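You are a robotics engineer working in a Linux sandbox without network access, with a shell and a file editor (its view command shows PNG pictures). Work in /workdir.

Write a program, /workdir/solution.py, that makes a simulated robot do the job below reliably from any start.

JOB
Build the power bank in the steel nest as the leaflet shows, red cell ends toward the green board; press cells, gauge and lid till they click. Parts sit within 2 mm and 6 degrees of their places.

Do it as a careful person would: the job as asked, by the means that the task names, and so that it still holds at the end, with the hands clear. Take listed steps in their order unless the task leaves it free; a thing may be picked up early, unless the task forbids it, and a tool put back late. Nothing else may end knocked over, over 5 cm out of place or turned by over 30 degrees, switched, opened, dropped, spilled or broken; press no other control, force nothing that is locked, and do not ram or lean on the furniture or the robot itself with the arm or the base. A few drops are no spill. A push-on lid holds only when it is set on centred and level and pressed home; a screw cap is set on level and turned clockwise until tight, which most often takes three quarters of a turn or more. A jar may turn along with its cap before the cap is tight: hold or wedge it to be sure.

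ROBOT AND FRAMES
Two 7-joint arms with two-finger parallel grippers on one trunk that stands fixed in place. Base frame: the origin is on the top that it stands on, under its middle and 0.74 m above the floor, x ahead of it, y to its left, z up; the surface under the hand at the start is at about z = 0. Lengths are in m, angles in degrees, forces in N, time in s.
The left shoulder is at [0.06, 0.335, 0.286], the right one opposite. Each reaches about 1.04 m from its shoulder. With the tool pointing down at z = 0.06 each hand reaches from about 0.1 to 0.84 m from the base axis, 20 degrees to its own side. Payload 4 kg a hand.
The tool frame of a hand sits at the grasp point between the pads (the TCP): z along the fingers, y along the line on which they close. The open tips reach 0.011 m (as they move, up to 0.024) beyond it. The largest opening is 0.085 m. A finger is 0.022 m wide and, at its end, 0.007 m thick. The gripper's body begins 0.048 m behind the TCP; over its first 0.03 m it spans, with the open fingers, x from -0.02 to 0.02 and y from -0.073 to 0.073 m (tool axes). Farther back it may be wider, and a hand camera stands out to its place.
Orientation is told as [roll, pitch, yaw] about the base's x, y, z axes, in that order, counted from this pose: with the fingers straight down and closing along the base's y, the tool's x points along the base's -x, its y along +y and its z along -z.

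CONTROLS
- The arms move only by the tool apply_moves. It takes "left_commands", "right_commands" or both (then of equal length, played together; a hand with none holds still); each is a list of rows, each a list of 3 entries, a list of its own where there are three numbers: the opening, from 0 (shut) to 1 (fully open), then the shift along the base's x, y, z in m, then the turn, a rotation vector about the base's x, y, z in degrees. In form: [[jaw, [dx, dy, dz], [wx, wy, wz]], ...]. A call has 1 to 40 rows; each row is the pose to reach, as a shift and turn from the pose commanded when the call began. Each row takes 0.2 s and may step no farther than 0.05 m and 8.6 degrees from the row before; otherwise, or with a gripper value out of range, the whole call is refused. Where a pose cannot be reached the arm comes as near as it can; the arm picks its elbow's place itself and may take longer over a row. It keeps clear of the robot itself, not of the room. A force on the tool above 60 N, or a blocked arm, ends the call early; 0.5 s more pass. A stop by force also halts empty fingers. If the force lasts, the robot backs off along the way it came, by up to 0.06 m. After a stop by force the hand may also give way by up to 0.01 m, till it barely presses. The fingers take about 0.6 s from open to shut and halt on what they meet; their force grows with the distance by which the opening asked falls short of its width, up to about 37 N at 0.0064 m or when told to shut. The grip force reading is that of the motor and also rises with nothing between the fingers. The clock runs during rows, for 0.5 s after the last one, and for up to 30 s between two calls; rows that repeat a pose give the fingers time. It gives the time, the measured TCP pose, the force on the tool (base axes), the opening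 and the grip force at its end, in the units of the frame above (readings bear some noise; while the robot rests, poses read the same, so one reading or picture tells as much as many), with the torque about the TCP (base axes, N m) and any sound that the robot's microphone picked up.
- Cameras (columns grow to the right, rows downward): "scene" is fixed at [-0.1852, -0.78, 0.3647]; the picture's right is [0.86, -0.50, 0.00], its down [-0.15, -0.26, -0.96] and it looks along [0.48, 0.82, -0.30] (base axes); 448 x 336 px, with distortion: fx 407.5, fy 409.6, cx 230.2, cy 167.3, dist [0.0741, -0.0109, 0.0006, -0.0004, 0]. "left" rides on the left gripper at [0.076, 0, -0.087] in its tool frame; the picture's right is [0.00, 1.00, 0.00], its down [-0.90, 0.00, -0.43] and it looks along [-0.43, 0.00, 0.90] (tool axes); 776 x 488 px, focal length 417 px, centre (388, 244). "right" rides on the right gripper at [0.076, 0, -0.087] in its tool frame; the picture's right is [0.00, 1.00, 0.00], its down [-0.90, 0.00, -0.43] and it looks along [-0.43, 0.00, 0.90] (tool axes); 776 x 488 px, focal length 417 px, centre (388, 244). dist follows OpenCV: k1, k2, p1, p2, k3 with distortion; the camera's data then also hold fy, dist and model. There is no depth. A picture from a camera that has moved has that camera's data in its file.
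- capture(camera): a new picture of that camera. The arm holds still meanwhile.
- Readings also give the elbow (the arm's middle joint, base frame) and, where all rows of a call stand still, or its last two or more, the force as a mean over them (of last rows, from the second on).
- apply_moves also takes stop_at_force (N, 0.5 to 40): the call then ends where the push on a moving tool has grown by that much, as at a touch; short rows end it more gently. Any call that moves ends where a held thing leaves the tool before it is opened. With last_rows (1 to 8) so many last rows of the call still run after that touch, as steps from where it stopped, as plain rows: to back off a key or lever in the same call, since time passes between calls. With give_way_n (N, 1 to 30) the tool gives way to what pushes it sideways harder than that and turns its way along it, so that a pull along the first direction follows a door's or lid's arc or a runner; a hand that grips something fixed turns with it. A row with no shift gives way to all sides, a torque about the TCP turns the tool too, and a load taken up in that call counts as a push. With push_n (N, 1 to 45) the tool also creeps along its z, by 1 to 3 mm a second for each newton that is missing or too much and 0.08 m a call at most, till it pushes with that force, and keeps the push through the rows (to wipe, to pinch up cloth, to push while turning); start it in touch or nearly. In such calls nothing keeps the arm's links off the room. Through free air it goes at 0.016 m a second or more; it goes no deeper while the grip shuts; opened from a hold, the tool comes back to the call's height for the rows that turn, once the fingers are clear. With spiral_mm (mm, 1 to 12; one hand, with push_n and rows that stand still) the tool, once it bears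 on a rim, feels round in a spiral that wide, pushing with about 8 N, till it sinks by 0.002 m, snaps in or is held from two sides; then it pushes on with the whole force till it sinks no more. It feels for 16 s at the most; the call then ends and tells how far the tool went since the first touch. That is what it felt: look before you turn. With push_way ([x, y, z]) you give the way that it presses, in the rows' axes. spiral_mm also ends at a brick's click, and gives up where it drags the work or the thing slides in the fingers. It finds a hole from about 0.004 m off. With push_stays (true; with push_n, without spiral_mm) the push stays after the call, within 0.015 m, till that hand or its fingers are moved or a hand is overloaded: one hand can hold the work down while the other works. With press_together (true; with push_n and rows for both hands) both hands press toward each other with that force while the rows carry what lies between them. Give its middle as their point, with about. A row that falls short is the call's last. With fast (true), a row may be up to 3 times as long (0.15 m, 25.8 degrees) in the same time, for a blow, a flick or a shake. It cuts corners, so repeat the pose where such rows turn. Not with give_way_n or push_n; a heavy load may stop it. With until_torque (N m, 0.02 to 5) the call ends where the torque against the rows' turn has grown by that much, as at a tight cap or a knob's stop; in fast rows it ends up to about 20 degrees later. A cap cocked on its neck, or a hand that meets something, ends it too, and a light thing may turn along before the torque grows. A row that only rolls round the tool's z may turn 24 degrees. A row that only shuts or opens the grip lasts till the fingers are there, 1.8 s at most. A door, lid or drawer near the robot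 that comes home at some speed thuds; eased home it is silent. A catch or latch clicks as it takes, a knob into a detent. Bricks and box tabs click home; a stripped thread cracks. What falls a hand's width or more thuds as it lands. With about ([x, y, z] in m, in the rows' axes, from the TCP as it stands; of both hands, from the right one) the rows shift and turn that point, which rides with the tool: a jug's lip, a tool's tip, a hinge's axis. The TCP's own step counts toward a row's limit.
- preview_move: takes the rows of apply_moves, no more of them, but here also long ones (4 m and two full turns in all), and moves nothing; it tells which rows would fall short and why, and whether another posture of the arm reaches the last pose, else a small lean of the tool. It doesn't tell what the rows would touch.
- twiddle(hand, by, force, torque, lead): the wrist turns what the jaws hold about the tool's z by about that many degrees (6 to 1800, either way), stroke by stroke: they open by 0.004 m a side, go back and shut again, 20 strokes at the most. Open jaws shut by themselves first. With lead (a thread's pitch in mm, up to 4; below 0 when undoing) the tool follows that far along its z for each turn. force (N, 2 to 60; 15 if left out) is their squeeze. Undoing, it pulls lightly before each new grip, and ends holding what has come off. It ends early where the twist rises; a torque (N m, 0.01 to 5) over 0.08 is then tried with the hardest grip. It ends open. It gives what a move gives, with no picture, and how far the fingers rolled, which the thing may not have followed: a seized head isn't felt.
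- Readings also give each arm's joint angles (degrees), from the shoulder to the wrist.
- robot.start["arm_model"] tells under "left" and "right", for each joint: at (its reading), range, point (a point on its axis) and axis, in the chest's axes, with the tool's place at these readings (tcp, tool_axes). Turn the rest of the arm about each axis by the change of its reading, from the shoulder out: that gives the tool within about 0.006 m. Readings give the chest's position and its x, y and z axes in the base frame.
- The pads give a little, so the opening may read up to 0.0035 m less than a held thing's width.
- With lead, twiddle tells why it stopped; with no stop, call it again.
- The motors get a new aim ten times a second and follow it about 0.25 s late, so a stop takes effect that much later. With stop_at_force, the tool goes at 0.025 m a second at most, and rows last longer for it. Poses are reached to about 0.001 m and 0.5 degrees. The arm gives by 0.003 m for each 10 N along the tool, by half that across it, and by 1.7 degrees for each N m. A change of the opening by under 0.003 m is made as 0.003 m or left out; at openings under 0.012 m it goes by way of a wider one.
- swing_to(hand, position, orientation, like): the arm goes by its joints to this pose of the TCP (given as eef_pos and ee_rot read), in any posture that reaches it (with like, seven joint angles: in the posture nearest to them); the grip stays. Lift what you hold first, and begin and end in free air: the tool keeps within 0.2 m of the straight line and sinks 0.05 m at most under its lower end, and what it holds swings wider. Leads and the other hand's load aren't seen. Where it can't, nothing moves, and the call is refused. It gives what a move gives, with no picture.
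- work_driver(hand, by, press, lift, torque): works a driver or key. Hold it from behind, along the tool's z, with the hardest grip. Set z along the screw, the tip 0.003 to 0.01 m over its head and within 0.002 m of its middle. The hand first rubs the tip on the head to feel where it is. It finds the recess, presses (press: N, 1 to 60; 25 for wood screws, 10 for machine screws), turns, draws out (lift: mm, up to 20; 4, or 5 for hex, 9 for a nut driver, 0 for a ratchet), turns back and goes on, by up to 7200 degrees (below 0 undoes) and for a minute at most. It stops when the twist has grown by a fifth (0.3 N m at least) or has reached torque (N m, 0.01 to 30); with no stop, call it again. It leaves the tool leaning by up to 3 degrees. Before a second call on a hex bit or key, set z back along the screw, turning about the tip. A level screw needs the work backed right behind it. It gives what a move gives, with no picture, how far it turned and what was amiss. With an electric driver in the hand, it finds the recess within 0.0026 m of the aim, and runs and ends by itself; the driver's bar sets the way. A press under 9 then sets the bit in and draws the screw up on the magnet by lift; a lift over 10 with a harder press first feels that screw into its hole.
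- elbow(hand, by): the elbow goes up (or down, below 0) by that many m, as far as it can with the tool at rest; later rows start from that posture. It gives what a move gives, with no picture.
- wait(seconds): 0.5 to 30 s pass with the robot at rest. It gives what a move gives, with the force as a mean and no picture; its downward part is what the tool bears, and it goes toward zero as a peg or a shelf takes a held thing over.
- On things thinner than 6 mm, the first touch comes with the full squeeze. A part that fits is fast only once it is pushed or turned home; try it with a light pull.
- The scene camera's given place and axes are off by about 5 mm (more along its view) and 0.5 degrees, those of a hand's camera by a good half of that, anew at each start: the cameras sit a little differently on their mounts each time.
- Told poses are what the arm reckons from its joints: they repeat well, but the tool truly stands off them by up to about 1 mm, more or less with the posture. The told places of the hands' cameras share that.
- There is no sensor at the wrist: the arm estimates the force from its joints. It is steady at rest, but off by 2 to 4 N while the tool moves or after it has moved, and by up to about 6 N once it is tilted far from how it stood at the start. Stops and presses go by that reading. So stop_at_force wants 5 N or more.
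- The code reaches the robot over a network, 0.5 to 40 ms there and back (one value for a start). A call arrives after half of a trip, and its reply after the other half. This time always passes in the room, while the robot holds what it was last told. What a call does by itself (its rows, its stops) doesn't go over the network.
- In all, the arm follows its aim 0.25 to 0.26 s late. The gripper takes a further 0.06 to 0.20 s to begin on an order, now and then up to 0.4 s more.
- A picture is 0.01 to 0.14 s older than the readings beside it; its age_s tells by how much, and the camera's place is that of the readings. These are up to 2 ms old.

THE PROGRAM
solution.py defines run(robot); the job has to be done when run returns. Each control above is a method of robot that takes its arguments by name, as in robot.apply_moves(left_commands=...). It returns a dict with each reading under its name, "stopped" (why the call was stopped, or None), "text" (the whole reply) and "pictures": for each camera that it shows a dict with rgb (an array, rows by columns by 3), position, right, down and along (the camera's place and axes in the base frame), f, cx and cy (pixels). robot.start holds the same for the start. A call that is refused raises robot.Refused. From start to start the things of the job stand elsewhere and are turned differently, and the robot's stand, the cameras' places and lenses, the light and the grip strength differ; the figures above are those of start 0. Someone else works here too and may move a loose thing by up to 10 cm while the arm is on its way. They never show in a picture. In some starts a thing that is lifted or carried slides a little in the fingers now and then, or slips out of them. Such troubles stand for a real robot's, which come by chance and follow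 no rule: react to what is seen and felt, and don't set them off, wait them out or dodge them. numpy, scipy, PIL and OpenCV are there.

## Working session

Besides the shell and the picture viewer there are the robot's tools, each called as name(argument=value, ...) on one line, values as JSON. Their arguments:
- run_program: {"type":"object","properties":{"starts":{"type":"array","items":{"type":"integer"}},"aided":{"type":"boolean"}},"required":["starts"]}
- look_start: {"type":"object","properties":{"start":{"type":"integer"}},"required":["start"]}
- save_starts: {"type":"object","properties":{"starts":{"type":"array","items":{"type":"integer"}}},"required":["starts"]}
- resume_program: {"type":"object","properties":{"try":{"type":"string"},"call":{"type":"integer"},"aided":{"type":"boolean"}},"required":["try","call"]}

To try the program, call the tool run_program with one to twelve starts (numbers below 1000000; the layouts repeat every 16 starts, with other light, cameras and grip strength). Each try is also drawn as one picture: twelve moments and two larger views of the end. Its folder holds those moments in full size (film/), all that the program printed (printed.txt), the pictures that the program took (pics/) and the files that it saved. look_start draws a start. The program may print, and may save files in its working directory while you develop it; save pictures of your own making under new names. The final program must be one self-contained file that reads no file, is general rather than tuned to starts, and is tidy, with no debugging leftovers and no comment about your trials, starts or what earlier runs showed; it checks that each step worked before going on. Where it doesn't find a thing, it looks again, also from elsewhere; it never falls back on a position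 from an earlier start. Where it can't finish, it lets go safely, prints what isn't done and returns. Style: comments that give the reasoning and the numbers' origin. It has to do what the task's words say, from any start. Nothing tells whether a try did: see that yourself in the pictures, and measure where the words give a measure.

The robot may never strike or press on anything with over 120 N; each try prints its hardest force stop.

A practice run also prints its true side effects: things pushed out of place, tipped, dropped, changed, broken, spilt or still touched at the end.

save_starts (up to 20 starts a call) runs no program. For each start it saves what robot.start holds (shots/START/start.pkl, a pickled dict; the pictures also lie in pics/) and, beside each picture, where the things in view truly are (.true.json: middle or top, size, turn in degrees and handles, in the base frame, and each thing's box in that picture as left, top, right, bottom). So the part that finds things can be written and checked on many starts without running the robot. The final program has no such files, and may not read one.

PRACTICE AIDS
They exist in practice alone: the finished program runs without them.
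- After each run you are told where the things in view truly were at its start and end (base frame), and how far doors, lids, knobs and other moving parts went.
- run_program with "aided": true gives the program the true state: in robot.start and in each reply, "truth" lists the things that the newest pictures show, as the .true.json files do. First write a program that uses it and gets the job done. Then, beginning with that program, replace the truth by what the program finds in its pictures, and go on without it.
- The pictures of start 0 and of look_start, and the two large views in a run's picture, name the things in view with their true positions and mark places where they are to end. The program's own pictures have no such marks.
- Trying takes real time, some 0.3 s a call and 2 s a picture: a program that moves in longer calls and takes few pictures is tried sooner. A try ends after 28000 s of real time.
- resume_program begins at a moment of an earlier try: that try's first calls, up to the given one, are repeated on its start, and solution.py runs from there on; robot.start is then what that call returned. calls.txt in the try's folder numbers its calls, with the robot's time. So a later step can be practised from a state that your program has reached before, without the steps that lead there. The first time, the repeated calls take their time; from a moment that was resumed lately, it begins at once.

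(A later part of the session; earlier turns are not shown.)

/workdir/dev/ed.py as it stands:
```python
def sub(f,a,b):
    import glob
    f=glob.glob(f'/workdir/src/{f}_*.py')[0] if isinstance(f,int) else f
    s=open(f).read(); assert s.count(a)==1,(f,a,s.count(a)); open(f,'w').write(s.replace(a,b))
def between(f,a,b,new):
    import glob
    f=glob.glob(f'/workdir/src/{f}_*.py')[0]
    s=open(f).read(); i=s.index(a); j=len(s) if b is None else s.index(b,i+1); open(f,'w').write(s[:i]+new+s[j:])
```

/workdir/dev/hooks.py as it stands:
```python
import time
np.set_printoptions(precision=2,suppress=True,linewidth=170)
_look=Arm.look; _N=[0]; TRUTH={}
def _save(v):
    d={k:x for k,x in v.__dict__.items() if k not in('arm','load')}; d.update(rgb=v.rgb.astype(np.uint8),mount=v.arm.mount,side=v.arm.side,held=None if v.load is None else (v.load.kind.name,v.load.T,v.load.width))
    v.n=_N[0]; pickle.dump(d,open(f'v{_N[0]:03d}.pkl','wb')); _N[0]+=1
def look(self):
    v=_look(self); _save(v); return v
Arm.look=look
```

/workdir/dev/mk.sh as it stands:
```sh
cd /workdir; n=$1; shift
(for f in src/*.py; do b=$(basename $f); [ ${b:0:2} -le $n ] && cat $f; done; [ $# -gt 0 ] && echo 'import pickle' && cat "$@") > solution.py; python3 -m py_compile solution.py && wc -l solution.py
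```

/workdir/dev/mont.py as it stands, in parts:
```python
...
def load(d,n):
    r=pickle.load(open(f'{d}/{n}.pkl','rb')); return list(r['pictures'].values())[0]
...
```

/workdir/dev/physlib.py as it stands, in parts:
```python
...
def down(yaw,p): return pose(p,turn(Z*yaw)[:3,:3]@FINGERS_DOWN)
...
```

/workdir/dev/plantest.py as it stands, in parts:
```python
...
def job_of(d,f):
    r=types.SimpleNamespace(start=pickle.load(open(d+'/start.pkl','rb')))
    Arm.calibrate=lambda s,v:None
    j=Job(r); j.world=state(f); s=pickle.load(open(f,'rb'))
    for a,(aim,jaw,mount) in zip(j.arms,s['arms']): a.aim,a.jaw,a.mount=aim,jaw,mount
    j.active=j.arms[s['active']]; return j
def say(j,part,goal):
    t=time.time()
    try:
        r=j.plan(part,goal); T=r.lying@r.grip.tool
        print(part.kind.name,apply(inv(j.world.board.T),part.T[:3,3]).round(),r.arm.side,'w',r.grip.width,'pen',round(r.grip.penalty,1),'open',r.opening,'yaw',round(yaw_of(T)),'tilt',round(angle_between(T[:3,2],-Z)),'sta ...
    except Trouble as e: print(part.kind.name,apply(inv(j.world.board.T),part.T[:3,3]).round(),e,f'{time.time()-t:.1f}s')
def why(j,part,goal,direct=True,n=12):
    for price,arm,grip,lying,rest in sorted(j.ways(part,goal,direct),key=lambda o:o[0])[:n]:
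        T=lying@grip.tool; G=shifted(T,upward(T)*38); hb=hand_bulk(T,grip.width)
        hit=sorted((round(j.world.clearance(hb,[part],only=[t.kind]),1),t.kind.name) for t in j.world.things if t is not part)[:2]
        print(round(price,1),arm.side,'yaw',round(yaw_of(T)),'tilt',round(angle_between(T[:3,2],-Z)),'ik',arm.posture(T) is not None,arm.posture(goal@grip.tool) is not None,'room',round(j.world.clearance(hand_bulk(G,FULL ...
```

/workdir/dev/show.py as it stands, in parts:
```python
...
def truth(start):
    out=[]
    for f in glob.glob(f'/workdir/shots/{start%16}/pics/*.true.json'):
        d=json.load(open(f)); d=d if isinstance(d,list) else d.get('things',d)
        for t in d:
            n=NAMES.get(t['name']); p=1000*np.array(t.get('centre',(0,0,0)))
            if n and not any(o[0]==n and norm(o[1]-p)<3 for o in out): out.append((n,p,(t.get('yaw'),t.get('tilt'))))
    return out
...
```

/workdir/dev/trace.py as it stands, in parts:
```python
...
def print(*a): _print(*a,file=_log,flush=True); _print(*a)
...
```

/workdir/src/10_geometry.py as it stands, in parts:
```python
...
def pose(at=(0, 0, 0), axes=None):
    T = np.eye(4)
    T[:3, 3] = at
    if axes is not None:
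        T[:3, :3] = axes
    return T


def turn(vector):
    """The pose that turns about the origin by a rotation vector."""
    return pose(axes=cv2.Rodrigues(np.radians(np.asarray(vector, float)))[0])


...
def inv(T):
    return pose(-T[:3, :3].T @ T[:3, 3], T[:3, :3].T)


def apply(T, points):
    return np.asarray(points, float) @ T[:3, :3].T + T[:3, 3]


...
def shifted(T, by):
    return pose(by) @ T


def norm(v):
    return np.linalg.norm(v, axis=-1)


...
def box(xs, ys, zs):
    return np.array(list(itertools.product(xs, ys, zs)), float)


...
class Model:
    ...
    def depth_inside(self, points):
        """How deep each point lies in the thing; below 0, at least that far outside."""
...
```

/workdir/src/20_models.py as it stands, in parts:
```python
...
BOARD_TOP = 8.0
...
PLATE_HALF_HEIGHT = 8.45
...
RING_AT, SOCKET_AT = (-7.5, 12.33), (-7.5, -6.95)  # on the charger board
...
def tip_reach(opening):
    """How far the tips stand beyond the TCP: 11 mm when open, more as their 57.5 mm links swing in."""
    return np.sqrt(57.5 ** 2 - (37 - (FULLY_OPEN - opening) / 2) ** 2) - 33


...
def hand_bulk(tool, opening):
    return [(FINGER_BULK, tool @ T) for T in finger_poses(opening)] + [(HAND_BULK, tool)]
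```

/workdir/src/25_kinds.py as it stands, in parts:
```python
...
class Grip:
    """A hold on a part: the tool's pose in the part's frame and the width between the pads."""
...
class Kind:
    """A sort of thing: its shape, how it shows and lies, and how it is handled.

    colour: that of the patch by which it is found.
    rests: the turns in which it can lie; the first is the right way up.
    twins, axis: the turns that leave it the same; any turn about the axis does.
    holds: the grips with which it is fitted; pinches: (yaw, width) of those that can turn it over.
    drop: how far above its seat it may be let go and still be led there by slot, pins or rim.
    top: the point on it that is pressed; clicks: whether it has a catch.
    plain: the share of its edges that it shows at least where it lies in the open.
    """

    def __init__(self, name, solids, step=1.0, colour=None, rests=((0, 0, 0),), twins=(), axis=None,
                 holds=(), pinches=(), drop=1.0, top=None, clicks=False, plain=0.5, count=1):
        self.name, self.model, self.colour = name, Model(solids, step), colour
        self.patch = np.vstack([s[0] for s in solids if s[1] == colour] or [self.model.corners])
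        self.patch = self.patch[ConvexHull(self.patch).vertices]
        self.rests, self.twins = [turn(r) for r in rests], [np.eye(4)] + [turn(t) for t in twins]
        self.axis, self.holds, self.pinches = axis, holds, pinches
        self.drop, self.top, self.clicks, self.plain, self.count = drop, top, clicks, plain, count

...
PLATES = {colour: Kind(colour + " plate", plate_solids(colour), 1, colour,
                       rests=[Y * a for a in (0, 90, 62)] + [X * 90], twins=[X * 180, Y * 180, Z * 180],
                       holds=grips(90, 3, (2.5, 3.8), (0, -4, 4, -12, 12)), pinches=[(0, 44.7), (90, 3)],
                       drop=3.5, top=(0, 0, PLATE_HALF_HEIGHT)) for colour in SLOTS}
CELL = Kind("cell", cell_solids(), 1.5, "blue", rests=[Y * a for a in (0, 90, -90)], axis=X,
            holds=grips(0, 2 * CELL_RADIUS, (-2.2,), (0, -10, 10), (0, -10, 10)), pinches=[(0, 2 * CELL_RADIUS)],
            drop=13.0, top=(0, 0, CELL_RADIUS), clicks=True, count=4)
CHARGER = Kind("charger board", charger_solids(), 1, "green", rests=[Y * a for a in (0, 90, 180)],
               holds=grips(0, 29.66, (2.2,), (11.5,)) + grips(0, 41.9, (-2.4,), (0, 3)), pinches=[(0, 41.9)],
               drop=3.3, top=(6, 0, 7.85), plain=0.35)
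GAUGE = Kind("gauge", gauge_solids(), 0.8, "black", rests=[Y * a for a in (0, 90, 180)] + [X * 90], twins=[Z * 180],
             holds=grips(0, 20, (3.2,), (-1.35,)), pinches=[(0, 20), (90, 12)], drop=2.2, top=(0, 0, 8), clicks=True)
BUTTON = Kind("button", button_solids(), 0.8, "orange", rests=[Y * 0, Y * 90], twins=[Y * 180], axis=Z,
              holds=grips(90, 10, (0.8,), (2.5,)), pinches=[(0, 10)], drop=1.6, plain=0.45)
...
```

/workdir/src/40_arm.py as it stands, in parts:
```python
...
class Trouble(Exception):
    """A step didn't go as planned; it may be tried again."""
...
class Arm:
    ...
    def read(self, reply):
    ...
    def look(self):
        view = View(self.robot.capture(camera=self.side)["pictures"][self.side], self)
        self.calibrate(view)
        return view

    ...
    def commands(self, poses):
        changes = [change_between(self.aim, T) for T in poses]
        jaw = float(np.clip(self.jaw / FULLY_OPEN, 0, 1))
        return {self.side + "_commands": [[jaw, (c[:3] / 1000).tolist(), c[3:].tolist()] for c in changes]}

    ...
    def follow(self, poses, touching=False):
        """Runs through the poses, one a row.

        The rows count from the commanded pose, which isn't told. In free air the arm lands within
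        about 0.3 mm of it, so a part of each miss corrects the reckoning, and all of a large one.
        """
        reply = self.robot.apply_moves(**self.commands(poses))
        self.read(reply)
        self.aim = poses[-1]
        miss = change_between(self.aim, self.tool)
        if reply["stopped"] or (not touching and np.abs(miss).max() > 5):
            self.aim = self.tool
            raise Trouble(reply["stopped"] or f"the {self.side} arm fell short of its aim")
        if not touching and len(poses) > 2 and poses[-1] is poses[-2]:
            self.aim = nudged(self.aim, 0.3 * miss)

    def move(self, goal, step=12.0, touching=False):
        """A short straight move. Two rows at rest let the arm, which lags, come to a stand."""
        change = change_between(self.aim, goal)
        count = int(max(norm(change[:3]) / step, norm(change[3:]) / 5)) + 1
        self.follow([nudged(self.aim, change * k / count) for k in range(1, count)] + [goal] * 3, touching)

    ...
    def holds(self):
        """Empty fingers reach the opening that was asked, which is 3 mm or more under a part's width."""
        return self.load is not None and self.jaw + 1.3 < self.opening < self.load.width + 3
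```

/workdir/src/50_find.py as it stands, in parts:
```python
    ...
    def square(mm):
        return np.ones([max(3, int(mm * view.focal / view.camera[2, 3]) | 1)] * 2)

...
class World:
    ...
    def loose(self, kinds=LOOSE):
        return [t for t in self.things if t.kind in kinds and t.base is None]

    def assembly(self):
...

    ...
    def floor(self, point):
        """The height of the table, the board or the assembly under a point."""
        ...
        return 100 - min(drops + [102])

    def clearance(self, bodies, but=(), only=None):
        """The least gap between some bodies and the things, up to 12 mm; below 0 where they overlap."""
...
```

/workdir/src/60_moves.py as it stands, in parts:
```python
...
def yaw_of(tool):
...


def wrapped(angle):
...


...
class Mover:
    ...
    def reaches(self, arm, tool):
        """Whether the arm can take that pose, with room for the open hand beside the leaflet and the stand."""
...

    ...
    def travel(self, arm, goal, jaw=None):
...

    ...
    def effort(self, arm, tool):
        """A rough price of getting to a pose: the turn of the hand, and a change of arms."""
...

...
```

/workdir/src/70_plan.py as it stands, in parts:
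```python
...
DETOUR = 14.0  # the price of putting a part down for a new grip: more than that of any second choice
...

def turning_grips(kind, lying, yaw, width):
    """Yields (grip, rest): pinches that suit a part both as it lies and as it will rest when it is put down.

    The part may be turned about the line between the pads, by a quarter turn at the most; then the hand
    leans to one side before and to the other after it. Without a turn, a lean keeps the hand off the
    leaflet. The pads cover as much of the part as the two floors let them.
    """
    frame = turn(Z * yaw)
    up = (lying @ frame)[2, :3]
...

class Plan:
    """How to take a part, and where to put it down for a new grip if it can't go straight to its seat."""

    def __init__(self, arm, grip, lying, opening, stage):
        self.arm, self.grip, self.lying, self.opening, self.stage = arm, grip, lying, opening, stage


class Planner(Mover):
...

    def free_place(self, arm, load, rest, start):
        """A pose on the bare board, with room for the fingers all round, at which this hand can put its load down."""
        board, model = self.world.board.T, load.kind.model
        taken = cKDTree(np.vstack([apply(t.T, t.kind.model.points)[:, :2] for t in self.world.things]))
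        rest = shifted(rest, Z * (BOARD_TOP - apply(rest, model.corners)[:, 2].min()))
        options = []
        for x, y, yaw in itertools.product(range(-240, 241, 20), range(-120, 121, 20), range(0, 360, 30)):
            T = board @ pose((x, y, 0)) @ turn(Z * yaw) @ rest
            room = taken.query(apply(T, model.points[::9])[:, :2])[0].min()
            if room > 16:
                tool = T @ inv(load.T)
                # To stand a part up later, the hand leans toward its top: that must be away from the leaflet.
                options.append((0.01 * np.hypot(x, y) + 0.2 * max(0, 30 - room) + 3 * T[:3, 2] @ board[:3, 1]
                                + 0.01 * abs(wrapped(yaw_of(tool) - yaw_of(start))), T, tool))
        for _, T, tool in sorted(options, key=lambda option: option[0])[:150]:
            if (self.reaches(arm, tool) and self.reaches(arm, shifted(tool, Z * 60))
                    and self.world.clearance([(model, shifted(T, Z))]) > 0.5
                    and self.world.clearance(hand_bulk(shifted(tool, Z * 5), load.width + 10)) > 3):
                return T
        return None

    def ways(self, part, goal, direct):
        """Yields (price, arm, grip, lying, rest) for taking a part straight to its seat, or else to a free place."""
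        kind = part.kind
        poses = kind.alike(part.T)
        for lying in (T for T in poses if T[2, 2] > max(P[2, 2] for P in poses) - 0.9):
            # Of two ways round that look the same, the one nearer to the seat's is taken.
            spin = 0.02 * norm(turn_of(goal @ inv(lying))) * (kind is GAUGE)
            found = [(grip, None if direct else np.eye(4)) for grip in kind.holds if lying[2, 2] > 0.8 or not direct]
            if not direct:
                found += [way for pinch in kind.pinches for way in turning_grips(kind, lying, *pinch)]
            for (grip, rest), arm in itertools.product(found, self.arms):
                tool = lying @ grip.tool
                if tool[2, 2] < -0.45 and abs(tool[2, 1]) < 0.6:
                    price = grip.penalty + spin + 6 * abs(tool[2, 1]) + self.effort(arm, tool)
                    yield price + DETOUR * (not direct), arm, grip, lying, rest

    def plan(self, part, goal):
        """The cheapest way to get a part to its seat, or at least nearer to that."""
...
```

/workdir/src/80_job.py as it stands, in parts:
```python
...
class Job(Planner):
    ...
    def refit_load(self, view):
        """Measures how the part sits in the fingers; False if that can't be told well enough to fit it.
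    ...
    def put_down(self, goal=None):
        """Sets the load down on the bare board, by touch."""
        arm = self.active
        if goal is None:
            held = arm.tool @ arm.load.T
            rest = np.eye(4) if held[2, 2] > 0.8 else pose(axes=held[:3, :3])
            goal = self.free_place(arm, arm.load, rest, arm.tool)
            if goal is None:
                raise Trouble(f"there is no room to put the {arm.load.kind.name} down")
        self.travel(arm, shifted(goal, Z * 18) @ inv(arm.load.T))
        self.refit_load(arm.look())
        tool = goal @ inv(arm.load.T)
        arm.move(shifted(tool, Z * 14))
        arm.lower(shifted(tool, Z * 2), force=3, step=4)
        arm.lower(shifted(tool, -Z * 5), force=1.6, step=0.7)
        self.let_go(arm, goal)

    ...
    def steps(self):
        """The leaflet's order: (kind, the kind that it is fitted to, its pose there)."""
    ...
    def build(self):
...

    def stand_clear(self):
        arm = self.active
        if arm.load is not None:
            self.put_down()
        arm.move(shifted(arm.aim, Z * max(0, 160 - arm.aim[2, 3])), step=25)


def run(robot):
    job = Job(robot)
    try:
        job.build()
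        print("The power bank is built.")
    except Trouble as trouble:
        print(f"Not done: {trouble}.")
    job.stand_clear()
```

```bash
cd /workdir && export OMP_NUM_THREADS=1 && cat > /tmp/e.py <<'E'
exec(open('/workdir/dev/ed.py').read())
between(70,'def turning_grips','class Plan:','''def overhang(kind, rest, tool, width):
    """How far the pads reach below a part that rests so; tool is in the part's frame. They touch as if square."""
    pads = apply(rest @ tool, box((-11, 11), (-width / 2, width / 2), (tip_reach(width),)))
    return apply(rest, kind.model.corners)[:, 2].min() - pads[:, 2].min()


def turning_grips(kind, lying, yaw, width):
    """Yields (grip, rest): pinches that suit a part both as it lies and as it will rest when it is put down.

    The part may be turned about the line between the pads, by a quarter turn at the most; then the hand
    leans to one side before and to the other after it. Without a turn, a lean keeps the hand off the
    leaflet. The pads should cover much of the part, but one of their corners is low each time, so a small
    part has to be let go a little above the floor.
    """
    frame = turn(Z * yaw)
    up = (lying @ frame)[2, :3]
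    if abs(up[1]) > 0.45:
        return
    now = np.degrees(np.arctan2(up[0], up[2]))
    grid = box(np.arange(-45, 45, 0.6), (0,), np.arange(-45, 45, 0.6))
    contact = grid[kind.model.depth_inside(apply(frame, grid + Y * (width / 2 - 0.3))) > 0]
    spots = contact.mean(0) + box(np.arange(-14, 14, 0.4), (0,), np.arange(-14, 14, 0.4))
    contact = np.random.default_rng(0).permutation(contact)[:150]
    off = spots - spots.mean(0)
    for then in (a for a in (0, 90, -90, 180, -180) if abs(now - a) < 115 and abs(a) < abs(now) + 45):
        rest = turn(Y * -then) @ inv(frame)
        for lean in (0, -10, 10) if abs(now - then) > 45 else (0, -22, 22):
            tilt = (now + then) / 2 + lean
            on_pad = (contact - spots[:, None]) @ turn(Y * tilt)[:3, :3]
            cover = np.clip(np.minimum(11 - np.abs(on_pad[..., 0]), on_pad[..., 2]), 0, 3).mean(1)
            before, after = [overhang(kind, T, Grip((0, 0, 0), yaw, width, tilt).tool, width)
                             - spots @ (T @ frame)[2, :3] for T in (lying, rest)]
            fall = np.maximum(0, after + 0.8)
            price = 3 / (cover + 1e-6) + 0.2 * fall + 0.02 * abs(lean) + 2 * DETOUR * abs(then) / 90
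            # Second choices keep farther off the floor, or have the part toward either edge of the pads.
            for raised, pull in itertools.product((0.5, 2, 3.5), (0, -1, 1)):
                fit = np.flatnonzero((before < -raised) & (fall <= kind.fall) & (cover > 0.08))
                if len(fit):
                    best = fit[np.argmin((price + 0.004 * norm(off) + 0.1 * pull * off @ turn(Y * now)[:3, 0])[fit])]
                    for side in (1, -1):
                        yield Grip(apply(frame, spots[best]), yaw + 90 - 90 * side, width, side * tilt,
                                   price[best] + abs(pull)), rest


''')
sub(70,'''        rest = shifted(rest, Z * (BOARD_TOP - apply(rest, model.corners)[:, 2].min()))
''','''        rest = shifted(rest, Z * (BOARD_TOP - apply(rest, model.corners)[:, 2].min()))
        fall = max(0, overhang(load.kind, rest, inv(load.T), load.width))
''')
sub(70,'''                tool = T @ inv(load.T)
''','''                tool = shifted(T, Z * fall) @ inv(load.T)
''')
sub(80,'''        self.travel(arm, shifted(goal, Z * 18) @ inv(arm.load.T))
        self.refit_load(arm.look())
        tool = goal @ inv(arm.load.T)
''','''        fall = max(0, overhang(arm.load.kind, goal, inv(arm.load.T), arm.load.width))
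        self.travel(arm, shifted(goal, Z * (fall + 18)) @ inv(arm.load.T))
        self.refit_load(arm.look())
        tool = shifted(goal, Z * fall) @ inv(arm.load.T)
''')
sub(25,"holds=(), pinches=(), drop=1.0,","holds=(), pinches=(), drop=1.0, fall=11.0,")
sub(25,"self.drop, self.top, self.clicks, self.plain, self.count = drop, top, clicks, plain, count","self.drop, self.fall, self.top, self.clicks, self.plain, self.count = drop, fall, top, clicks, plain, count")
sub(25,"drop=3.5, top=(0, 0, PLATE_HALF_HEIGHT))","drop=3.5, fall=0, top=(0, 0, PLATE_HALF_HEIGHT))")
sub(25,"    top: the point","    fall: the same for the bare board, without its toppling.\n    top: the point")
E
python3 /tmp/e.py; cat > /tmp/a.py <<'E'
exec(open('/workdir/dev/plantest.py').read())
d='runs/017_start8'; j=job_of(d,d+'/state0597.pkl'); F={t.kind:t for t in j.world.assembly()}
p=j.world.loose([BUTTON])[0]; goal=F[CHARGER].T@pose((*RING_AT,7.5))
def more():
    say(j,p,goal)
    try: r=j.plan(p,goal); print('   in tool',inv(r.grip.tool)[:3,3],'fall',overhang(p.kind,r.stage,r.grip.tool,r.grip.width))
    except Trouble: why(j,p,goal,False,4)
for T in (pose((465,-270,5))@turn(Y*90),pose((393,-64,13))@turn(Y*90),pose((152,-243,5))@turn(Y*90)):
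    p.T=T; more()
p.kind=PLATES['red']; p.T=pose((393,-64,10.3))@turn(Z*40)@turn(Y*90); more()
p.kind=GAUGE; p.T=pose((393,-64,16))@turn(Z*40)@turn(Y*180); more()
p.kind=GAUGE; p.T=pose((393,-64,14))@turn(Z*40)@turn(Y*90); more()
p.kind=CHARGER; p.T=pose((393,-64,16))@turn(Z*40)@turn(Y*180); more()
p.kind=CELL; p.T=pose((393,-64,40.5))@turn(Z*40)@turn(Y*90); more()
for S in range(16): print(S,[(t[1].round().tolist(),t[2]) for t in truth(S) if 'plate' in t[0] and t[2][1]>5])
E
python3 /tmp/a.py | grep -v "\[\]$"
```

```text
button [206. 152.   6.] left w 10 pen 7.3 open 24 yaw -180 tilt 45 stage (array([393., -64.,  13.]), 0) tight 2.9 9.8s
   in tool [-7.64  0.   23.65] fall 7.827184652352935
button [ 0. 80. 14.] left w 10 pen 4.2 open 24 yaw -180 tilt 45 stage (array([ 213., -204.,   13.]), 0) tight 0.0 1.5s
   in tool [-6.51  0.   23.08] fall 7.427904300960902
button [ 179. -161.    6.] left w 10 pen 4.2 open 24 yaw -180 tilt 45 stage (array([393., -64.,  13.]), 0) tight 0.0 1.3s
   in tool [ 6.51  0.   23.08] fall 7.428603687861431
red plate [ 0. 80. 11.] left w 44.7 pen 30.5 open 58.7 yaw -140 tilt 0 stage (array([393.,  16.,  10.]), 90) tight 0.5 1.5s
   in tool [ 0.4   0.   20.82] fall -1.0992558519083904
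gauge [ 0. 80. 17.] right w 12 pen 32.7 open 26 yaw -50 tilt 45 stage (array([ 313., -224.,   17.]), 90) tight 0.0 4.6s
   in tool [-2.05 -0.   23.16] fall 0.17721095903675277
gauge [ 0. 80. 15.] left w 20 pen 29.3 open 34 yaw -140 tilt 0 stage (array([393.,  -4.,  13.]), 90) tight 0.0 29.0s
   in tool [-3.5   0.   20.34] fall -1.999744564778041
charger board [ 0. 80. 17.] left w 41.9 pen 57.5 open 55.9 yaw -140 tilt 0 stage (array([393.,  16.,  15.]), 180) tight 0.0 14.5s
   in tool [-0.4  -0.   18.23] fall -3.6497186360918015
cell [ 0. 80. 41.] left w 18.12 pen 3.9 open 32.120000000000005 yaw -185 tilt 45 stage (array([393.,  16.,  17.]), 0) tight 0.0 3.7s
   in tool [ 5.09  0.   10.82] fall 4.716614970356087
1 [([367.0, -339.0, 8.0], (-103.0, 101))]
3 [([372.0, -348.0, 5.0], (-68.0, 121))]
4 [([367.0, -339.0, 8.0], (79.0, 92))]
5 [([447.0, -343.0, 2.0], (-94.0, 90))]
6 [([241.0, -138.0, 14.0], (36.0, 15))]
9 [([158.0, -293.0, 7.0], (-23.0, 90))]
10 [([361.0, -351.0, 6.0], (-90.0, 97))]
13 [([410.0, -352.0, 6.0], (144.0, 90))]
```

```bash
cd /workdir && export OMP_NUM_THREADS=1 && cat > /tmp/e.py <<'E'
exec(open('/workdir/dev/ed.py').read())
between(70,"    def free_place(","    def ways(",'''    def has_room(self, arm, tool, opening):
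        return (self.reaches(arm, tool) and self.reaches(arm, shifted(tool, Z * 40))
                and self.world.clearance(hand_bulk(shifted(tool, Z * 5), opening)) > 3)

    def free_place(self, arm, load, rest, start):
        """A pose on the bare board at which this hand can put its load down.

        If the part won't be upright there, a hand must also have room to turn it further.
        """
        board, kind, model = self.world.board.T, load.kind, load.kind.model
        taken = cKDTree(np.vstack([apply(t.T, t.kind.model.points)[:, :2] for t in self.world.things]))
        rest = shifted(rest, Z * (BOARD_TOP - apply(rest, model.corners)[:, 2].min()))
        fall = max(0, overhang(kind, rest, inv(load.T), load.width))
        sequels = {tuple(grip.tool[:3, :3].round(1).flat): grip for pinch in kind.pinches
                   for grip, after in turning_grips(kind, rest, *pinch) if after[2, 2] > rest[2, 2] + 0.5}
        options = []
        for x, y, yaw in itertools.product(range(-240, 241, 20), range(-120, 121, 20), range(0, 360, 30)):
            T = board @ pose((x, y, 0)) @ turn(Z * yaw) @ rest
            room = taken.query(apply(T, model.points[::9])[:, :2])[0].min()
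            if room > 16:
                tool = shifted(T, Z * fall) @ inv(load.T)
                options.append((0.01 * np.hypot(x, y) + 0.2 * max(0, 30 - room)
                                + 0.01 * abs(wrapped(yaw_of(tool) - yaw_of(start))), T, tool))
        for _, T, tool in sorted(options, key=lambda option: option[0])[:400]:
            if (self.has_room(arm, tool, load.width + 10) and self.world.clearance([(model, shifted(T, Z))]) > 0.5
                    and sum(self.has_room(other, T @ grip.tool, grip.width + 14) for grip in sequels.values()
                            for other in self.arms) >= len(sequels) / 2):
                return T
        return None

''')
sub(70,"price = 3 / (cover + 1e-6) + 0.2 * fall","price = 3 / (cover + 1e-6) + 0.1 * fall")
E
python3 /tmp/e.py; cat > /tmp/a.py <<'E'
exec(open('/workdir/dev/plantest.py').read())
d='runs/017_start8'; j=job_of(d,d+'/state0597.pkl'); F={t.kind:t for t in j.world.assembly()}
p=j.world.loose([BUTTON])[0]; goal=F[CHARGER].T@pose((*RING_AT,7.5))
_p=j.plan
def plan(*a): j.r=_p(*a); return j.r
j.plan=plan
def more(n=1):
  for k in range(n):
    j.r=None; say(j,p,goal); r=j.r
    if r is None: return why(j,p,goal,False,4)
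    if r.stage is None: return
    print('   in tool',inv(r.grip.tool)[:3,3],'fall',round(overhang(p.kind,r.stage,r.grip.tool,r.grip.width),1)); p.T=r.stage
p.T=pose((393,-64,13))@turn(Y*90); more()
p.kind=PLATES['red']; p.T=pose((393,-64,10.3))@turn(Z*40)@turn(Y*90); more(2)
p.T=pose((447,-343,2.3))@turn(Z*-94)@turn(Y*90); more(2)
p.kind=GAUGE; p.T=pose((393,-64,14))@turn(Z*40)@turn(Y*90); more(2)
p.kind=CHARGER; p.T=pose((393,-64,16))@turn(Z*40)@turn(Y*180); more(2)
E
python3 /tmp/a.py
```

```text
button [ 0. 80. 14.] left w 10 pen 3.4 open 24 yaw -180 tilt 45 stage (array([ 213., -204.,   13.]), 0) tight 0.0 1.4s
   in tool [-7.07  0.   22.52] fall 8.2
red plate [ 0. 80. 11.] left w 44.7 pen 30.5 open 58.7 yaw -140 tilt 0 stage (array([ 393., -124.,   10.]), 90) tight 0.5 2.0s
   in tool [ 0.4   0.   20.82] fall -1.1
red plate [60. 80. 10.] right w 44.7 pen 24.0 open 58.7 yaw 90 tilt 55 stage (array([393., -24.,  16.]), 0) tight 0.0 1.1s
   in tool [-6.91  0.   25.4 ] fall -0.9
red plate [279. 134.   3.] left w 44.7 pen 47.3 open 58.7 yaw -94 tilt 22 stage (array([393.,  56.,  10.]), 90) tight 0.0 2.0s
   in tool [12.55  0.   19.97] fall -1.0
red plate [-120.   80.   10.] left w 44.7 pen 24.0 open 58.7 yaw -120 tilt 55 stage (array([393., -64.,  16.]), 0) tight 0.0 0.9s
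   in tool [-6.91  0.   25.4 ] fall -0.9
gauge [ 0. 80. 15.] left w 20 pen 29.3 open 34 yaw -140 tilt 0 stage (array([393.,  -4.,  13.]), 90) tight 0.0 65.4s
   in tool [-3.5   0.   20.34] fall -2.0
gauge [-60.  80.  14.] left w 20 pen 3.1 open 34 yaw -120 tilt 35 stage (array([393., -64.,   7.]), 0) tight 0.0 0.8s
   in tool [ 1.43  0.   24.8 ] fall 9.9
charger board [ 0. 80. 17.] left w 41.9 pen 31.2 open 55.9 yaw 40 tilt 35 stage (array([373.,  76.,  23.]), 90) tight 0.0 2.6s
   in tool [ 0.9   0.   21.84] fall -6.8
charger board [-140.   60.   23.] left w 41.9 pen 2.8 open 55.9 yaw -90 tilt 45 stage (array([393., -44.,   7.]), 0) tight 0.0 0.9s
   in tool [ 1.27  0.   18.04] fall 10.0
```

```bash
cd /workdir && export OMP_NUM_THREADS=1 && cat > /tmp/e.py <<'E'
exec(open('/workdir/dev/ed.py').read())
between(80,"    def stand_clear(self):",None,'''    def stand_clear(self):
        """Puts down what is still held and lifts the hand off the work."""
        arm = self.active
        for _ in range(3):
            try:
                if arm.holds():
                    self.put_down()
                return arm.move(shifted(arm.aim, Z * max(0, 160 - arm.aim[2, 3])), step=25)
            except Trouble as trouble:
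                print(f"standing clear: {trouble}")


def run(robot):
    job = Job(robot)
    try:
        job.build()
        print("The power bank is built.")
    except Trouble as trouble:
        left = [kind.name for kind, _, _ in job.steps()][sum(t.base is not None for t in job.world.things):]
        print(f"Stopped because {trouble}. Not fitted: {', '.join(left)}.")
    job.stand_clear()
''')
sub(40,'''        reply = self.robot.apply_moves(**self.commands(poses))
''','''        try:
            reply = self.robot.apply_moves(**self.commands(poses))
        except self.robot.Refused as refusal:
            raise Trouble(f"a move was refused ({refusal})")
''')
sub(70,'''                    price = grip.penalty + spin + 6 * abs(tool[2, 1]) + self.effort(arm, tool)
''','''                    price = grip.penalty + spin + 6 * abs(tool[2, 1]) + self.effort(arm, tool)
                    if part.laid and not direct and abs(rest[2, 2] - lying[2, 2]) < 0.3:
                        price += 2 * DETOUR  # it has been given room already
''')
E
python3 /tmp/e.py; bash dev/mk.sh 99 dev/hooks.py dev/trace.py
```

```text
1829 solution.py
```

run_program(starts=[5,9,14,13], aided=true)

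```text
start 5: the program ran to its end; ended at 1216 s after 1015 calls; force stops 0; side effects: none; picture: runs/021_start5/film.png
truly, at the start (base frame, m): power bank shell middle [0.411, -0.064, 0.016], turned -90.0 degrees; black contact plate middle [0.409, -0.197, 0.017], turned 70.0 degrees; yellow contact plate middle [0.331, -0.239, 0.017], turned -164.0 degrees; red contact plate middle [0.447, -0.343, 0.002], turned -94.0 degrees; charger board middle [0.258, -0.229, 0.02], turned 0.0 degrees; push button middle [0.358, -0.3, 0.014], turned -99.0 degrees; round cell middle [0.443, 0.09, 0.017], turned 123.0 degrees; round cell middle [0.349, 0.131, 0.017], turned 90.0 degrees; round cell middle [0.289, 0.131, 0.017], turned 90.0 degrees; round cell middle [0.307, 0.189, 0.017], turned 3.0 degrees; charge gauge middle [0.288, -0.299, 0.02], turned -90.0 degrees; power bank lid middle [0.16, -0.193, 0.013], turned 101.0 degrees; power bank leaflet middle [0.58, -0.064, 0.133], turned -90.0 degrees; assembly nest middle [0.305, -0.064, 0.015], turned -90.0 degrees; battery job board middle [0.313, -0.064, 0.008], turned -90.0 degrees
truly, at the end (base frame, m): power bank shell middle [0.305, -0.064, 0.024], turned -90.0 degrees; black contact plate middle [0.305, 0.024, 0.026], turned -90.0 degrees; yellow contact plate middle [0.305, -0.046, 0.026], turned -90.0 degrees; red contact plate middle [0.305, -0.117, 0.026], turned 90.0 degrees; charger board middle [0.305, -0.138, 0.032], turned -90.0 degrees; push button middle [0.318, -0.13, 0.035], turned 100.0 degrees; round cell middle [0.316, -0.081, 0.027], turned -90.0 degrees; round cell middle [0.294, -0.011, 0.027], turned -90.0 degrees; round cell middle [0.316, -0.011,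 0.027], turned -90.0 degrees; round cell middle [0.294, -0.081, 0.027], turned -90.0 degrees; charge gauge middle [0.298, -0.13, 0.033], turned -90.0 degrees; power bank lid middle [0.16, -0.193, 0.013], turned 100.0 degrees; assembly nest middle [0.305, -0.064, 0.015], turned -90.0 degrees; battery job board middle [0.313, -0.064, 0.008], turned -90.0 degrees; power bank leaflet middle [0.58, -0.064, 0.133], turned -90.0 degrees
red plate: the right arm has no clear way
red plate: stopped in row 3 (right hand): the held thing left the tool; the commanded pose is now the measured one
red plate: the fingers didn't close on the red plate
red plate: the red plate isn't where it was
red plate: the right arm has no clear way
cell: the right arm has no clear way
gauge: the gauge stopped 3.1 mm above its seat
lid: no camera gets near the lid
lid: no camera gets near the lid
lid: no camera gets near the lid
lid: no camera gets near the lid
lid: no camera gets near the lid
lid: no camera gets near the lid
lid: no camera gets near the lid
lid: no camera gets near the lid
lid: no camera gets near the lid
lid: no camera gets near the lid
lid: no camera gets near the lid
lid: no camera gets near the lid
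lid: no camera gets near the lid
lid: no camera gets near the lid
lid: no camera gets near the lid
lid: no camera gets near the lid
Stopped because the lid couldn't be fitted. Not fitted: lid.

start 9: the program ran to its end; ended at 555 s after 432 calls; force stops 0; side effects: none; picture: runs/021_start9/film.png
truly, at the start (base frame, m): power bank shell middle [0.431, -0.078, 0.016], turned -90.0 degrees; black contact plate middle [0.382, -0.008, 0.017], turned 18.0 degrees; yellow contact plate middle [0.383, -0.277, 0.017], turned 102.0 degrees; red contact plate middle [0.158, -0.293, 0.007], turned -23.0 degrees; charger board middle [0.258, -0.229, 0.02], turned 0.0 degrees; push button middle [0.329, -0.332, 0.014], turned 141.0 degrees; round cell middle [0.304, 0.142, 0.017], turned -169.0 degrees; round cell middle [0.389, 0.149, 0.017], turned -94.0 degrees; round cell middle [0.394, 0.046, 0.017], turned 3.0 degrees; round cell middle [0.195, 0.178, 0.017], turned 168.0 degrees; charge gauge middle [0.288, -0.299, 0.02], turned -90.0 degrees; power bank lid middle [0.161, -0.066, 0.013], turned 107.0 degrees; power bank leaflet middle [0.577, -0.084, 0.133], turned -89.0 degrees; assembly nest middle [0.305, -0.064, 0.015], turned -90.0 degrees; battery job board middle [0.313, -0.064, 0.008], turned -90.0 degrees
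truly, at the end (base frame, m): power bank shell middle [0.305, -0.064, 0.024], turned -90.0 degrees; black contact plate middle [0.305, 0.024, 0.026], turned 90.0 degrees; yellow contact plate middle [0.306, -0.046, 0.026], turned -90.0 degrees; red contact plate middle [0.157, -0.293, 0.007], turned -24.0 degrees; charger board middle [0.258, -0.229, 0.02], turned 0.0 degrees; push button middle [0.329, -0.332, 0.014], turned 141.0 degrees; round cell middle [0.389, 0.149, 0.017], turned -93.0 degrees; round cell middle [0.394, 0.046, 0.017], turned 3.0 degrees; round cell middle [0.195, 0.178, 0.017], turned 168.0 degrees; charge gauge middle [0.288, -0.299, 0.02], turned -90.0 degrees; power bank lid middle [0.161, -0.066, 0.013], turned 107.0 degrees; assembly nest middle [0.305, -0.064, 0.015], turned -90.0 degrees; battery job board middle [0.313, -0.064, 0.008], turned -90.0 degrees; power bank leaflet middle [0.577, -0.084, 0.133], turned -89.0 degrees
shell: stopped in row 9 (right hand): the held thing left the tool; the commanded pose is now the measured one
black plate: stopped in row 5 (left hand): the held thing left the tool; the commanded pose is now the measured one
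red plate: no camera gets near the red plate
red plate: no camera gets near the red plate
red plate: no camera gets near the red plate
red plate: no camera gets near the red plate
red plate: no camera gets near the red plate
red plate: no camera gets near the red plate
red plate: no camera gets near the red plate
red plate: no camera gets near the red plate
red plate: no camera gets near the red plate
red plate: no camera gets near the red plate
red plate: no camera gets near the red plate
red plate: no camera gets near the red plate
red plate: no camera gets near the red plate
red plate: no camera gets near the red plate
red plate: no camera gets near the red plate
red plate: no camera gets near the red plate
Stopped because the red plate couldn't be fitted. Not fitted: red plate, cell, cell, cell, cell, charger board, gauge, button, lid.

start 14: the program ran to its end; ended at 977 s after 838 calls; force stops 0; side effects: none; picture: runs/021_start14/film.png
truly, at the start (base frame, m): power bank shell middle [0.411, -0.064, 0.016], turned -90.0 degrees; black contact plate middle [0.318, -0.215, 0.017], turned -128.0 degrees; yellow contact plate middle [0.448, -0.275, 0.017], turned -106.0 degrees; red contact plate middle [0.357, -0.33, 0.017], turned 51.0 degrees; charger board middle [0.258, -0.229, 0.02], turned 0.0 degrees; push button middle [0.152, -0.243, 0.005], turned -90.0 degrees; round cell middle [0.452, 0.111, 0.017], turned 79.0 degrees; round cell middle [0.349, 0.131, 0.017], turned 90.0 degrees; round cell middle [0.289, 0.131, 0.017], turned 90.0 degrees; round cell middle [0.294, 0.295, 0.009], turned 32.0 degrees; charge gauge middle [0.288, -0.299, 0.02], turned -90.0 degrees; power bank lid middle [0.195, 0.141, 0.014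], turned -110.0 degrees; power bank leaflet middle [0.58, -0.064, 0.133], turned -90.0 degrees; assembly nest middle [0.305, -0.064, 0.015], turned -90.0 degrees; battery job board middle [0.313, -0.064, 0.008], turned -90.0 degrees
truly, at the end (base frame, m): power bank shell middle [0.305, -0.064, 0.024], turned -90.0 degrees; black contact plate middle [0.305, 0.024, 0.026], turned 90.0 degrees; yellow contact plate middle [0.305, -0.046, 0.026], turned 90.0 degrees; red contact plate middle [0.305, -0.117, 0.026], turned -90.0 degrees; charger board middle [0.304, -0.137, 0.032], turned -90.0 degrees; push button middle [0.152, -0.243, 0.005], turned -90.0 degrees; round cell middle [0.294, -0.011, 0.027], turned -90.0 degrees; round cell middle [0.316, -0.011, 0.027], turned -90.0 degrees; round cell middle [0.316, -0.081, 0.027], turned -90.0 degrees; round cell middle [0.294, -0.081, 0.027], turned -90.0 degrees; charge gauge middle [0.297, -0.13, 0.033], turned -91.0 degrees; power bank lid middle [0.195, 0.141, 0.014], turned -110.0 degrees; assembly nest middle [0.305, -0.064, 0.015], turned -90.0 degrees; battery job board middle [0.313, -0.064, 0.008], turned -90.0 degrees
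cell: the cell has moved
cell: the right arm has no clear way
button: no camera gets near the button
button: no camera gets near the button
button: no camera gets near the button
button: no camera gets near the button
button: no camera gets near the button
button: no camera gets near the button
button: no camera gets near the button
button: no camera gets near the button
button: no camera gets near the button
button: no camera gets near the button
button: no camera gets near the button
button: no camera gets near the button
button: no camera gets near the button
button: no camera gets near the button
button: no camera gets near the button
button: no camera gets near the button
Stopped because the button couldn't be fitted. Not fitted: button, lid.

start 13: the program ran to its end; ended at 376 s after 152 calls; force stops 0; side effects: none; picture: runs/021_start13/film.png
truly, at the start (base frame, m): power bank shell middle [0.411, -0.064, 0.016], turned -90.0 degrees; black contact plate middle [0.464, -0.284, 0.009], turned 3.0 degrees; yellow contact plate middle [0.418, -0.23, 0.017], turned 115.0 degrees; red contact plate middle [0.41, -0.352, 0.006], turned 144.0 degrees; charger board middle [0.258, -0.229, 0.02], turned 0.0 degrees; push button middle [0.206, -0.348, 0.006], turned 24.0 degrees; round cell middle [0.434, 0.102, 0.017], turned 49.0 degrees; round cell middle [0.345, 0.139, 0.017], turned 11.0 degrees; round cell middle [0.289, 0.131, 0.017], turned 90.0 degrees; round cell middle [0.403, 0.219, 0.015], turned 103.0 degrees; charge gauge middle [0.288, -0.299, 0.02], turned -90.0 degrees; power bank lid middle [0.156, 0.08, 0.012], turned 106.0 degrees; power bank leaflet middle [0.58, -0.064, 0.133], turned -90.0 degrees; assembly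 nest middle [0.305, -0.064, 0.015], turned -90.0 degrees; battery job board middle [0.313, -0.064, 0.008], turned -90.0 degrees
truly, at the end (base frame, m): power bank shell middle [0.411, -0.064, 0.016], turned -90.0 degrees; black contact plate middle [0.464, -0.284, 0.009], turned 3.0 degrees; yellow contact plate middle [0.418, -0.23, 0.017], turned 115.0 degrees; red contact plate middle [0.41, -0.352, 0.006], turned 144.0 degrees; charger board middle [0.258, -0.229, 0.02], turned 0.0 degrees; push button middle [0.206, -0.348, 0.006], turned 24.0 degrees; round cell middle [0.434, 0.102, 0.017], turned 49.0 degrees; round cell middle [0.345, 0.139, 0.017], turned 11.0 degrees; round cell middle [0.289, 0.131, 0.017], turned 90.0 degrees; round cell middle [0.403, 0.219, 0.015], turned 103.0 degrees; charge gauge middle [0.288, -0.299, 0.02], turned -90.0 degrees; power bank lid middle [0.156, 0.08, 0.012], turned 106.0 degrees; power bank leaflet middle [0.58, -0.064, 0.133], turned -90.0 degrees; assembly nest middle [0.305, -0.064, 0.015], turned -90.0 degrees; battery job board middle [0.313, -0.064, 0.008], turned -90.0 degrees
shell: no camera gets near the shell
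shell: no shell is to be seen
shell: stopped in row 11 (left hand): the arm was blocked (upper arm on something outside); the commanded pose is now the measured one
shell: no shell is to be seen
shell: no shell is to be seen
shell: no shell is to be seen
shell: no shell is to be seen
shell: no shell is to be seen
shell: no shell is to be seen
shell: no shell is to be seen
shell: no shell is to be seen
shell: no shell is to be seen
shell: no shell is to be seen
shell: no shell is to be seen
shell: no shell is to be seen
shell: no shell is to be seen
Stopped because the shell couldn't be fitted. Not fitted: shell, black plate, yellow plate, red plate, cell, cell, cell, cell, charger board, gauge, button, lid.
```

View /workdir/runs/021_start13/film.png

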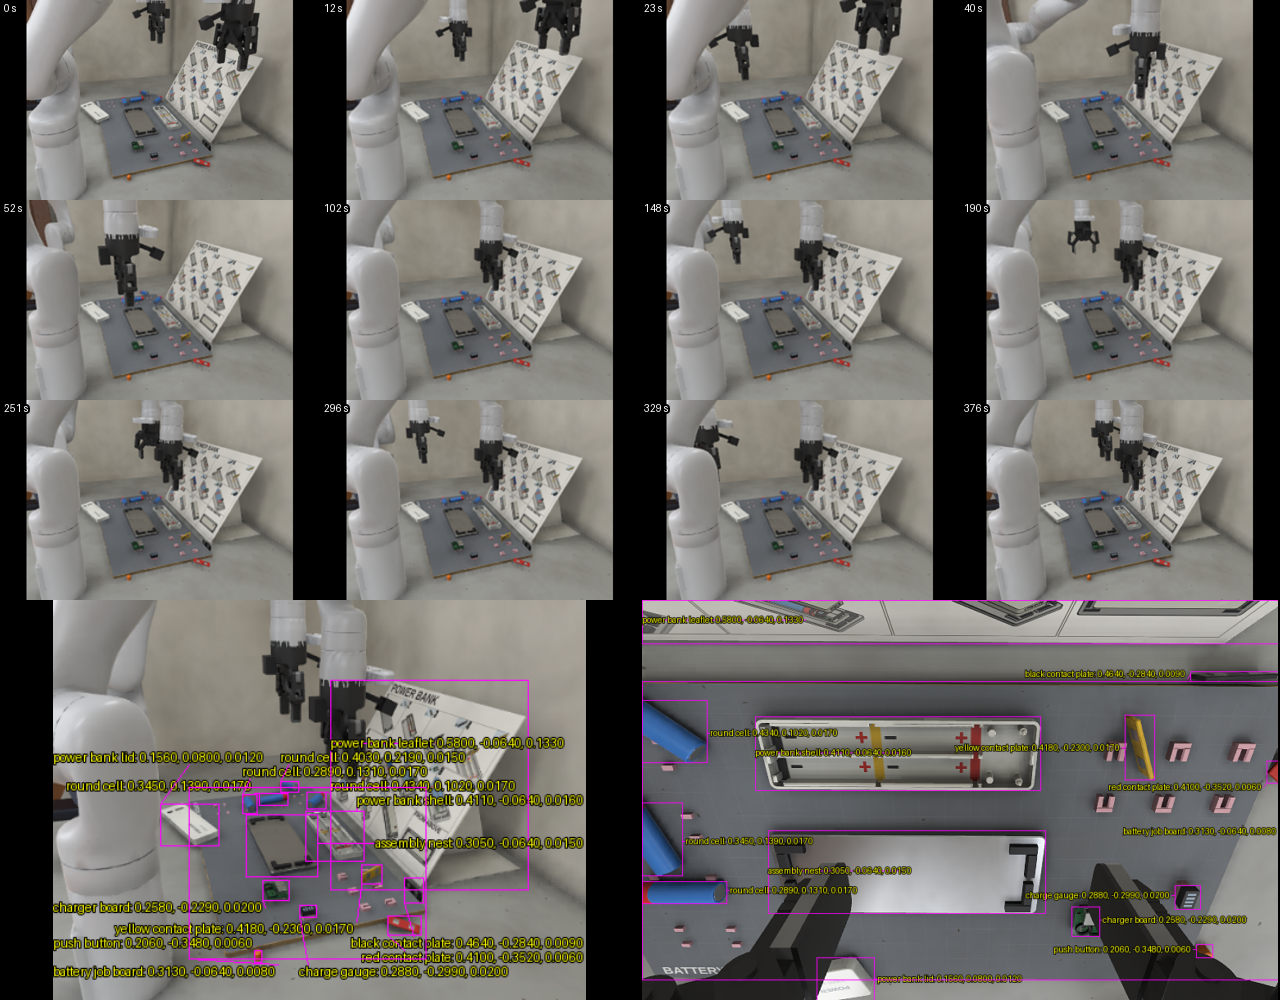

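```bash
cd /workdir && head -14 runs/021_start13/log.txt | sed -E 's/ +/ /g' | cut -c1-230; grep -c preview runs/021_start13/log.txt; grep -h "!! preview" runs/021_start{5,9,14,13}/log.txt | sed -E 's/^\[[^]]*\]//; s/rows? [0-9 ,to-]+//g; s/short by.*//' | sort | uniq -c | sort -rn | head
```

```text
[7 v0 2s] job board 0.22 878 [ 0.35 1.16 -0.49 0. -0. -0.04]
[7 v0 2s] sheet 0.93 1452 [ 0.27 -1.03 0.3 -0. -0. -0.2 ]
[7 v0 2s] ref nest 0.85 [-0.43 -0.31 0.36 0.04 0. -0.03]
[7 v0 2s] ref nest 0.85 [-0.28 0.05 0.36 0.04 0. 0.13]
[26 v4 7s] !! preview right hand would fall short: row 12, 13, 14, 15, 16, 17, 18, 19, 20, 21, 22, 23 (row 12: joint 6, 7 at its end (1 is at the shoulder); short by 0.01 m and 140.0 degrees; another posture of the arm rea
[27 v4 7s] !! preview right hand would fall short: row 12, 13, 14, 15, 16, 17, 18, 19, 20, 21, 22 (row 12: joint 6, 7 at its end (1 is at the shoulder); short by 0.009 m and 139.0 degrees; another posture of the arm reache
[28 v4 7s] !! preview right hand would fall short: row 12, 13, 14, 15, 16, 17, 18, 19, 20, 21 (row 12: joint 6, 7 at its end (1 is at the shoulder); short by 0.009 m and 137.0 degrees; another posture of the arm reaches th
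[29 v4 7s] !! preview right hand would fall short: row 24, 25, 26, 27, 28, 29, 30, 31, 32, 33, 34 (row 24: joint 6, 7 at its end (1 is at the shoulder); short by 0.008 m and 161.0 degrees; another posture of the arm reache
[30 v4 7s] !! preview right hand would fall short: row 25, 26, 27, 28, 29, 30, 31, 32, 33 (row 25: joint 6, 7 at its end (1 is at the shoulder); short by 0.008 m and 157.0 degrees; another posture of the arm reaches the la
[31 v4 7s] !! preview right hand would fall short: row 25, 26, 27, 28, 29, 30, 31 (row 25: joint 6, 7 at its end (1 is at the shoulder); short by 0.006 m and 153.0 degrees; another posture of the arm reaches the last pose)
[43 v5 7s] !! preview left hand would fall short: row 25, 26, 27, 28, 29 (row 25: joint 7 at its end (1 is at the shoulder); short by 0.002 m and 107.0 degrees; another posture of the arm reaches the last pose)
[44 v5 7s] !! preview left hand would fall short: row 12, 13, 14, 15, 16, 17, 18, 19, 20, 21, 22 (row 12: joint 6, 7 at its end (1 is at the shoulder); short by 0.012 m and 107.0 degrees; another posture of the arm reaches
[45 v5 8s] !! preview left hand would fall short: row 12, 13, 14, 15, 16, 17, 18, 19, 20, 21 (row 12: joint 6, 7 at its end (1 is at the shoulder); short by 0.012 m and 110.0 degrees; another posture of the arm reaches the
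[53 v6 9s] job board 0.24 2302 [-0.78 -0.57 0.03 0.01 0. -0.15]
10
     31  !! preview right hand would fall short: (: joint 6, 7 at its end (1 is at the shoulder); 
      9  !! preview left hand would fall short: (: joint 6, 7 at its end (1 is at the shoulder); 
      5  !! preview left hand would fall short: (: joint 7 at its end (1 is at the shoulder); 
      2  !! preview right hand would fall short: (: the arm would meet the robot's body; 
      2  !! preview right hand would fall short: (: joint 7 at its end (1 is at the shoulder); 
      1  !! preview left hand would fall short: (: the arm would meet the robot's body; 
```

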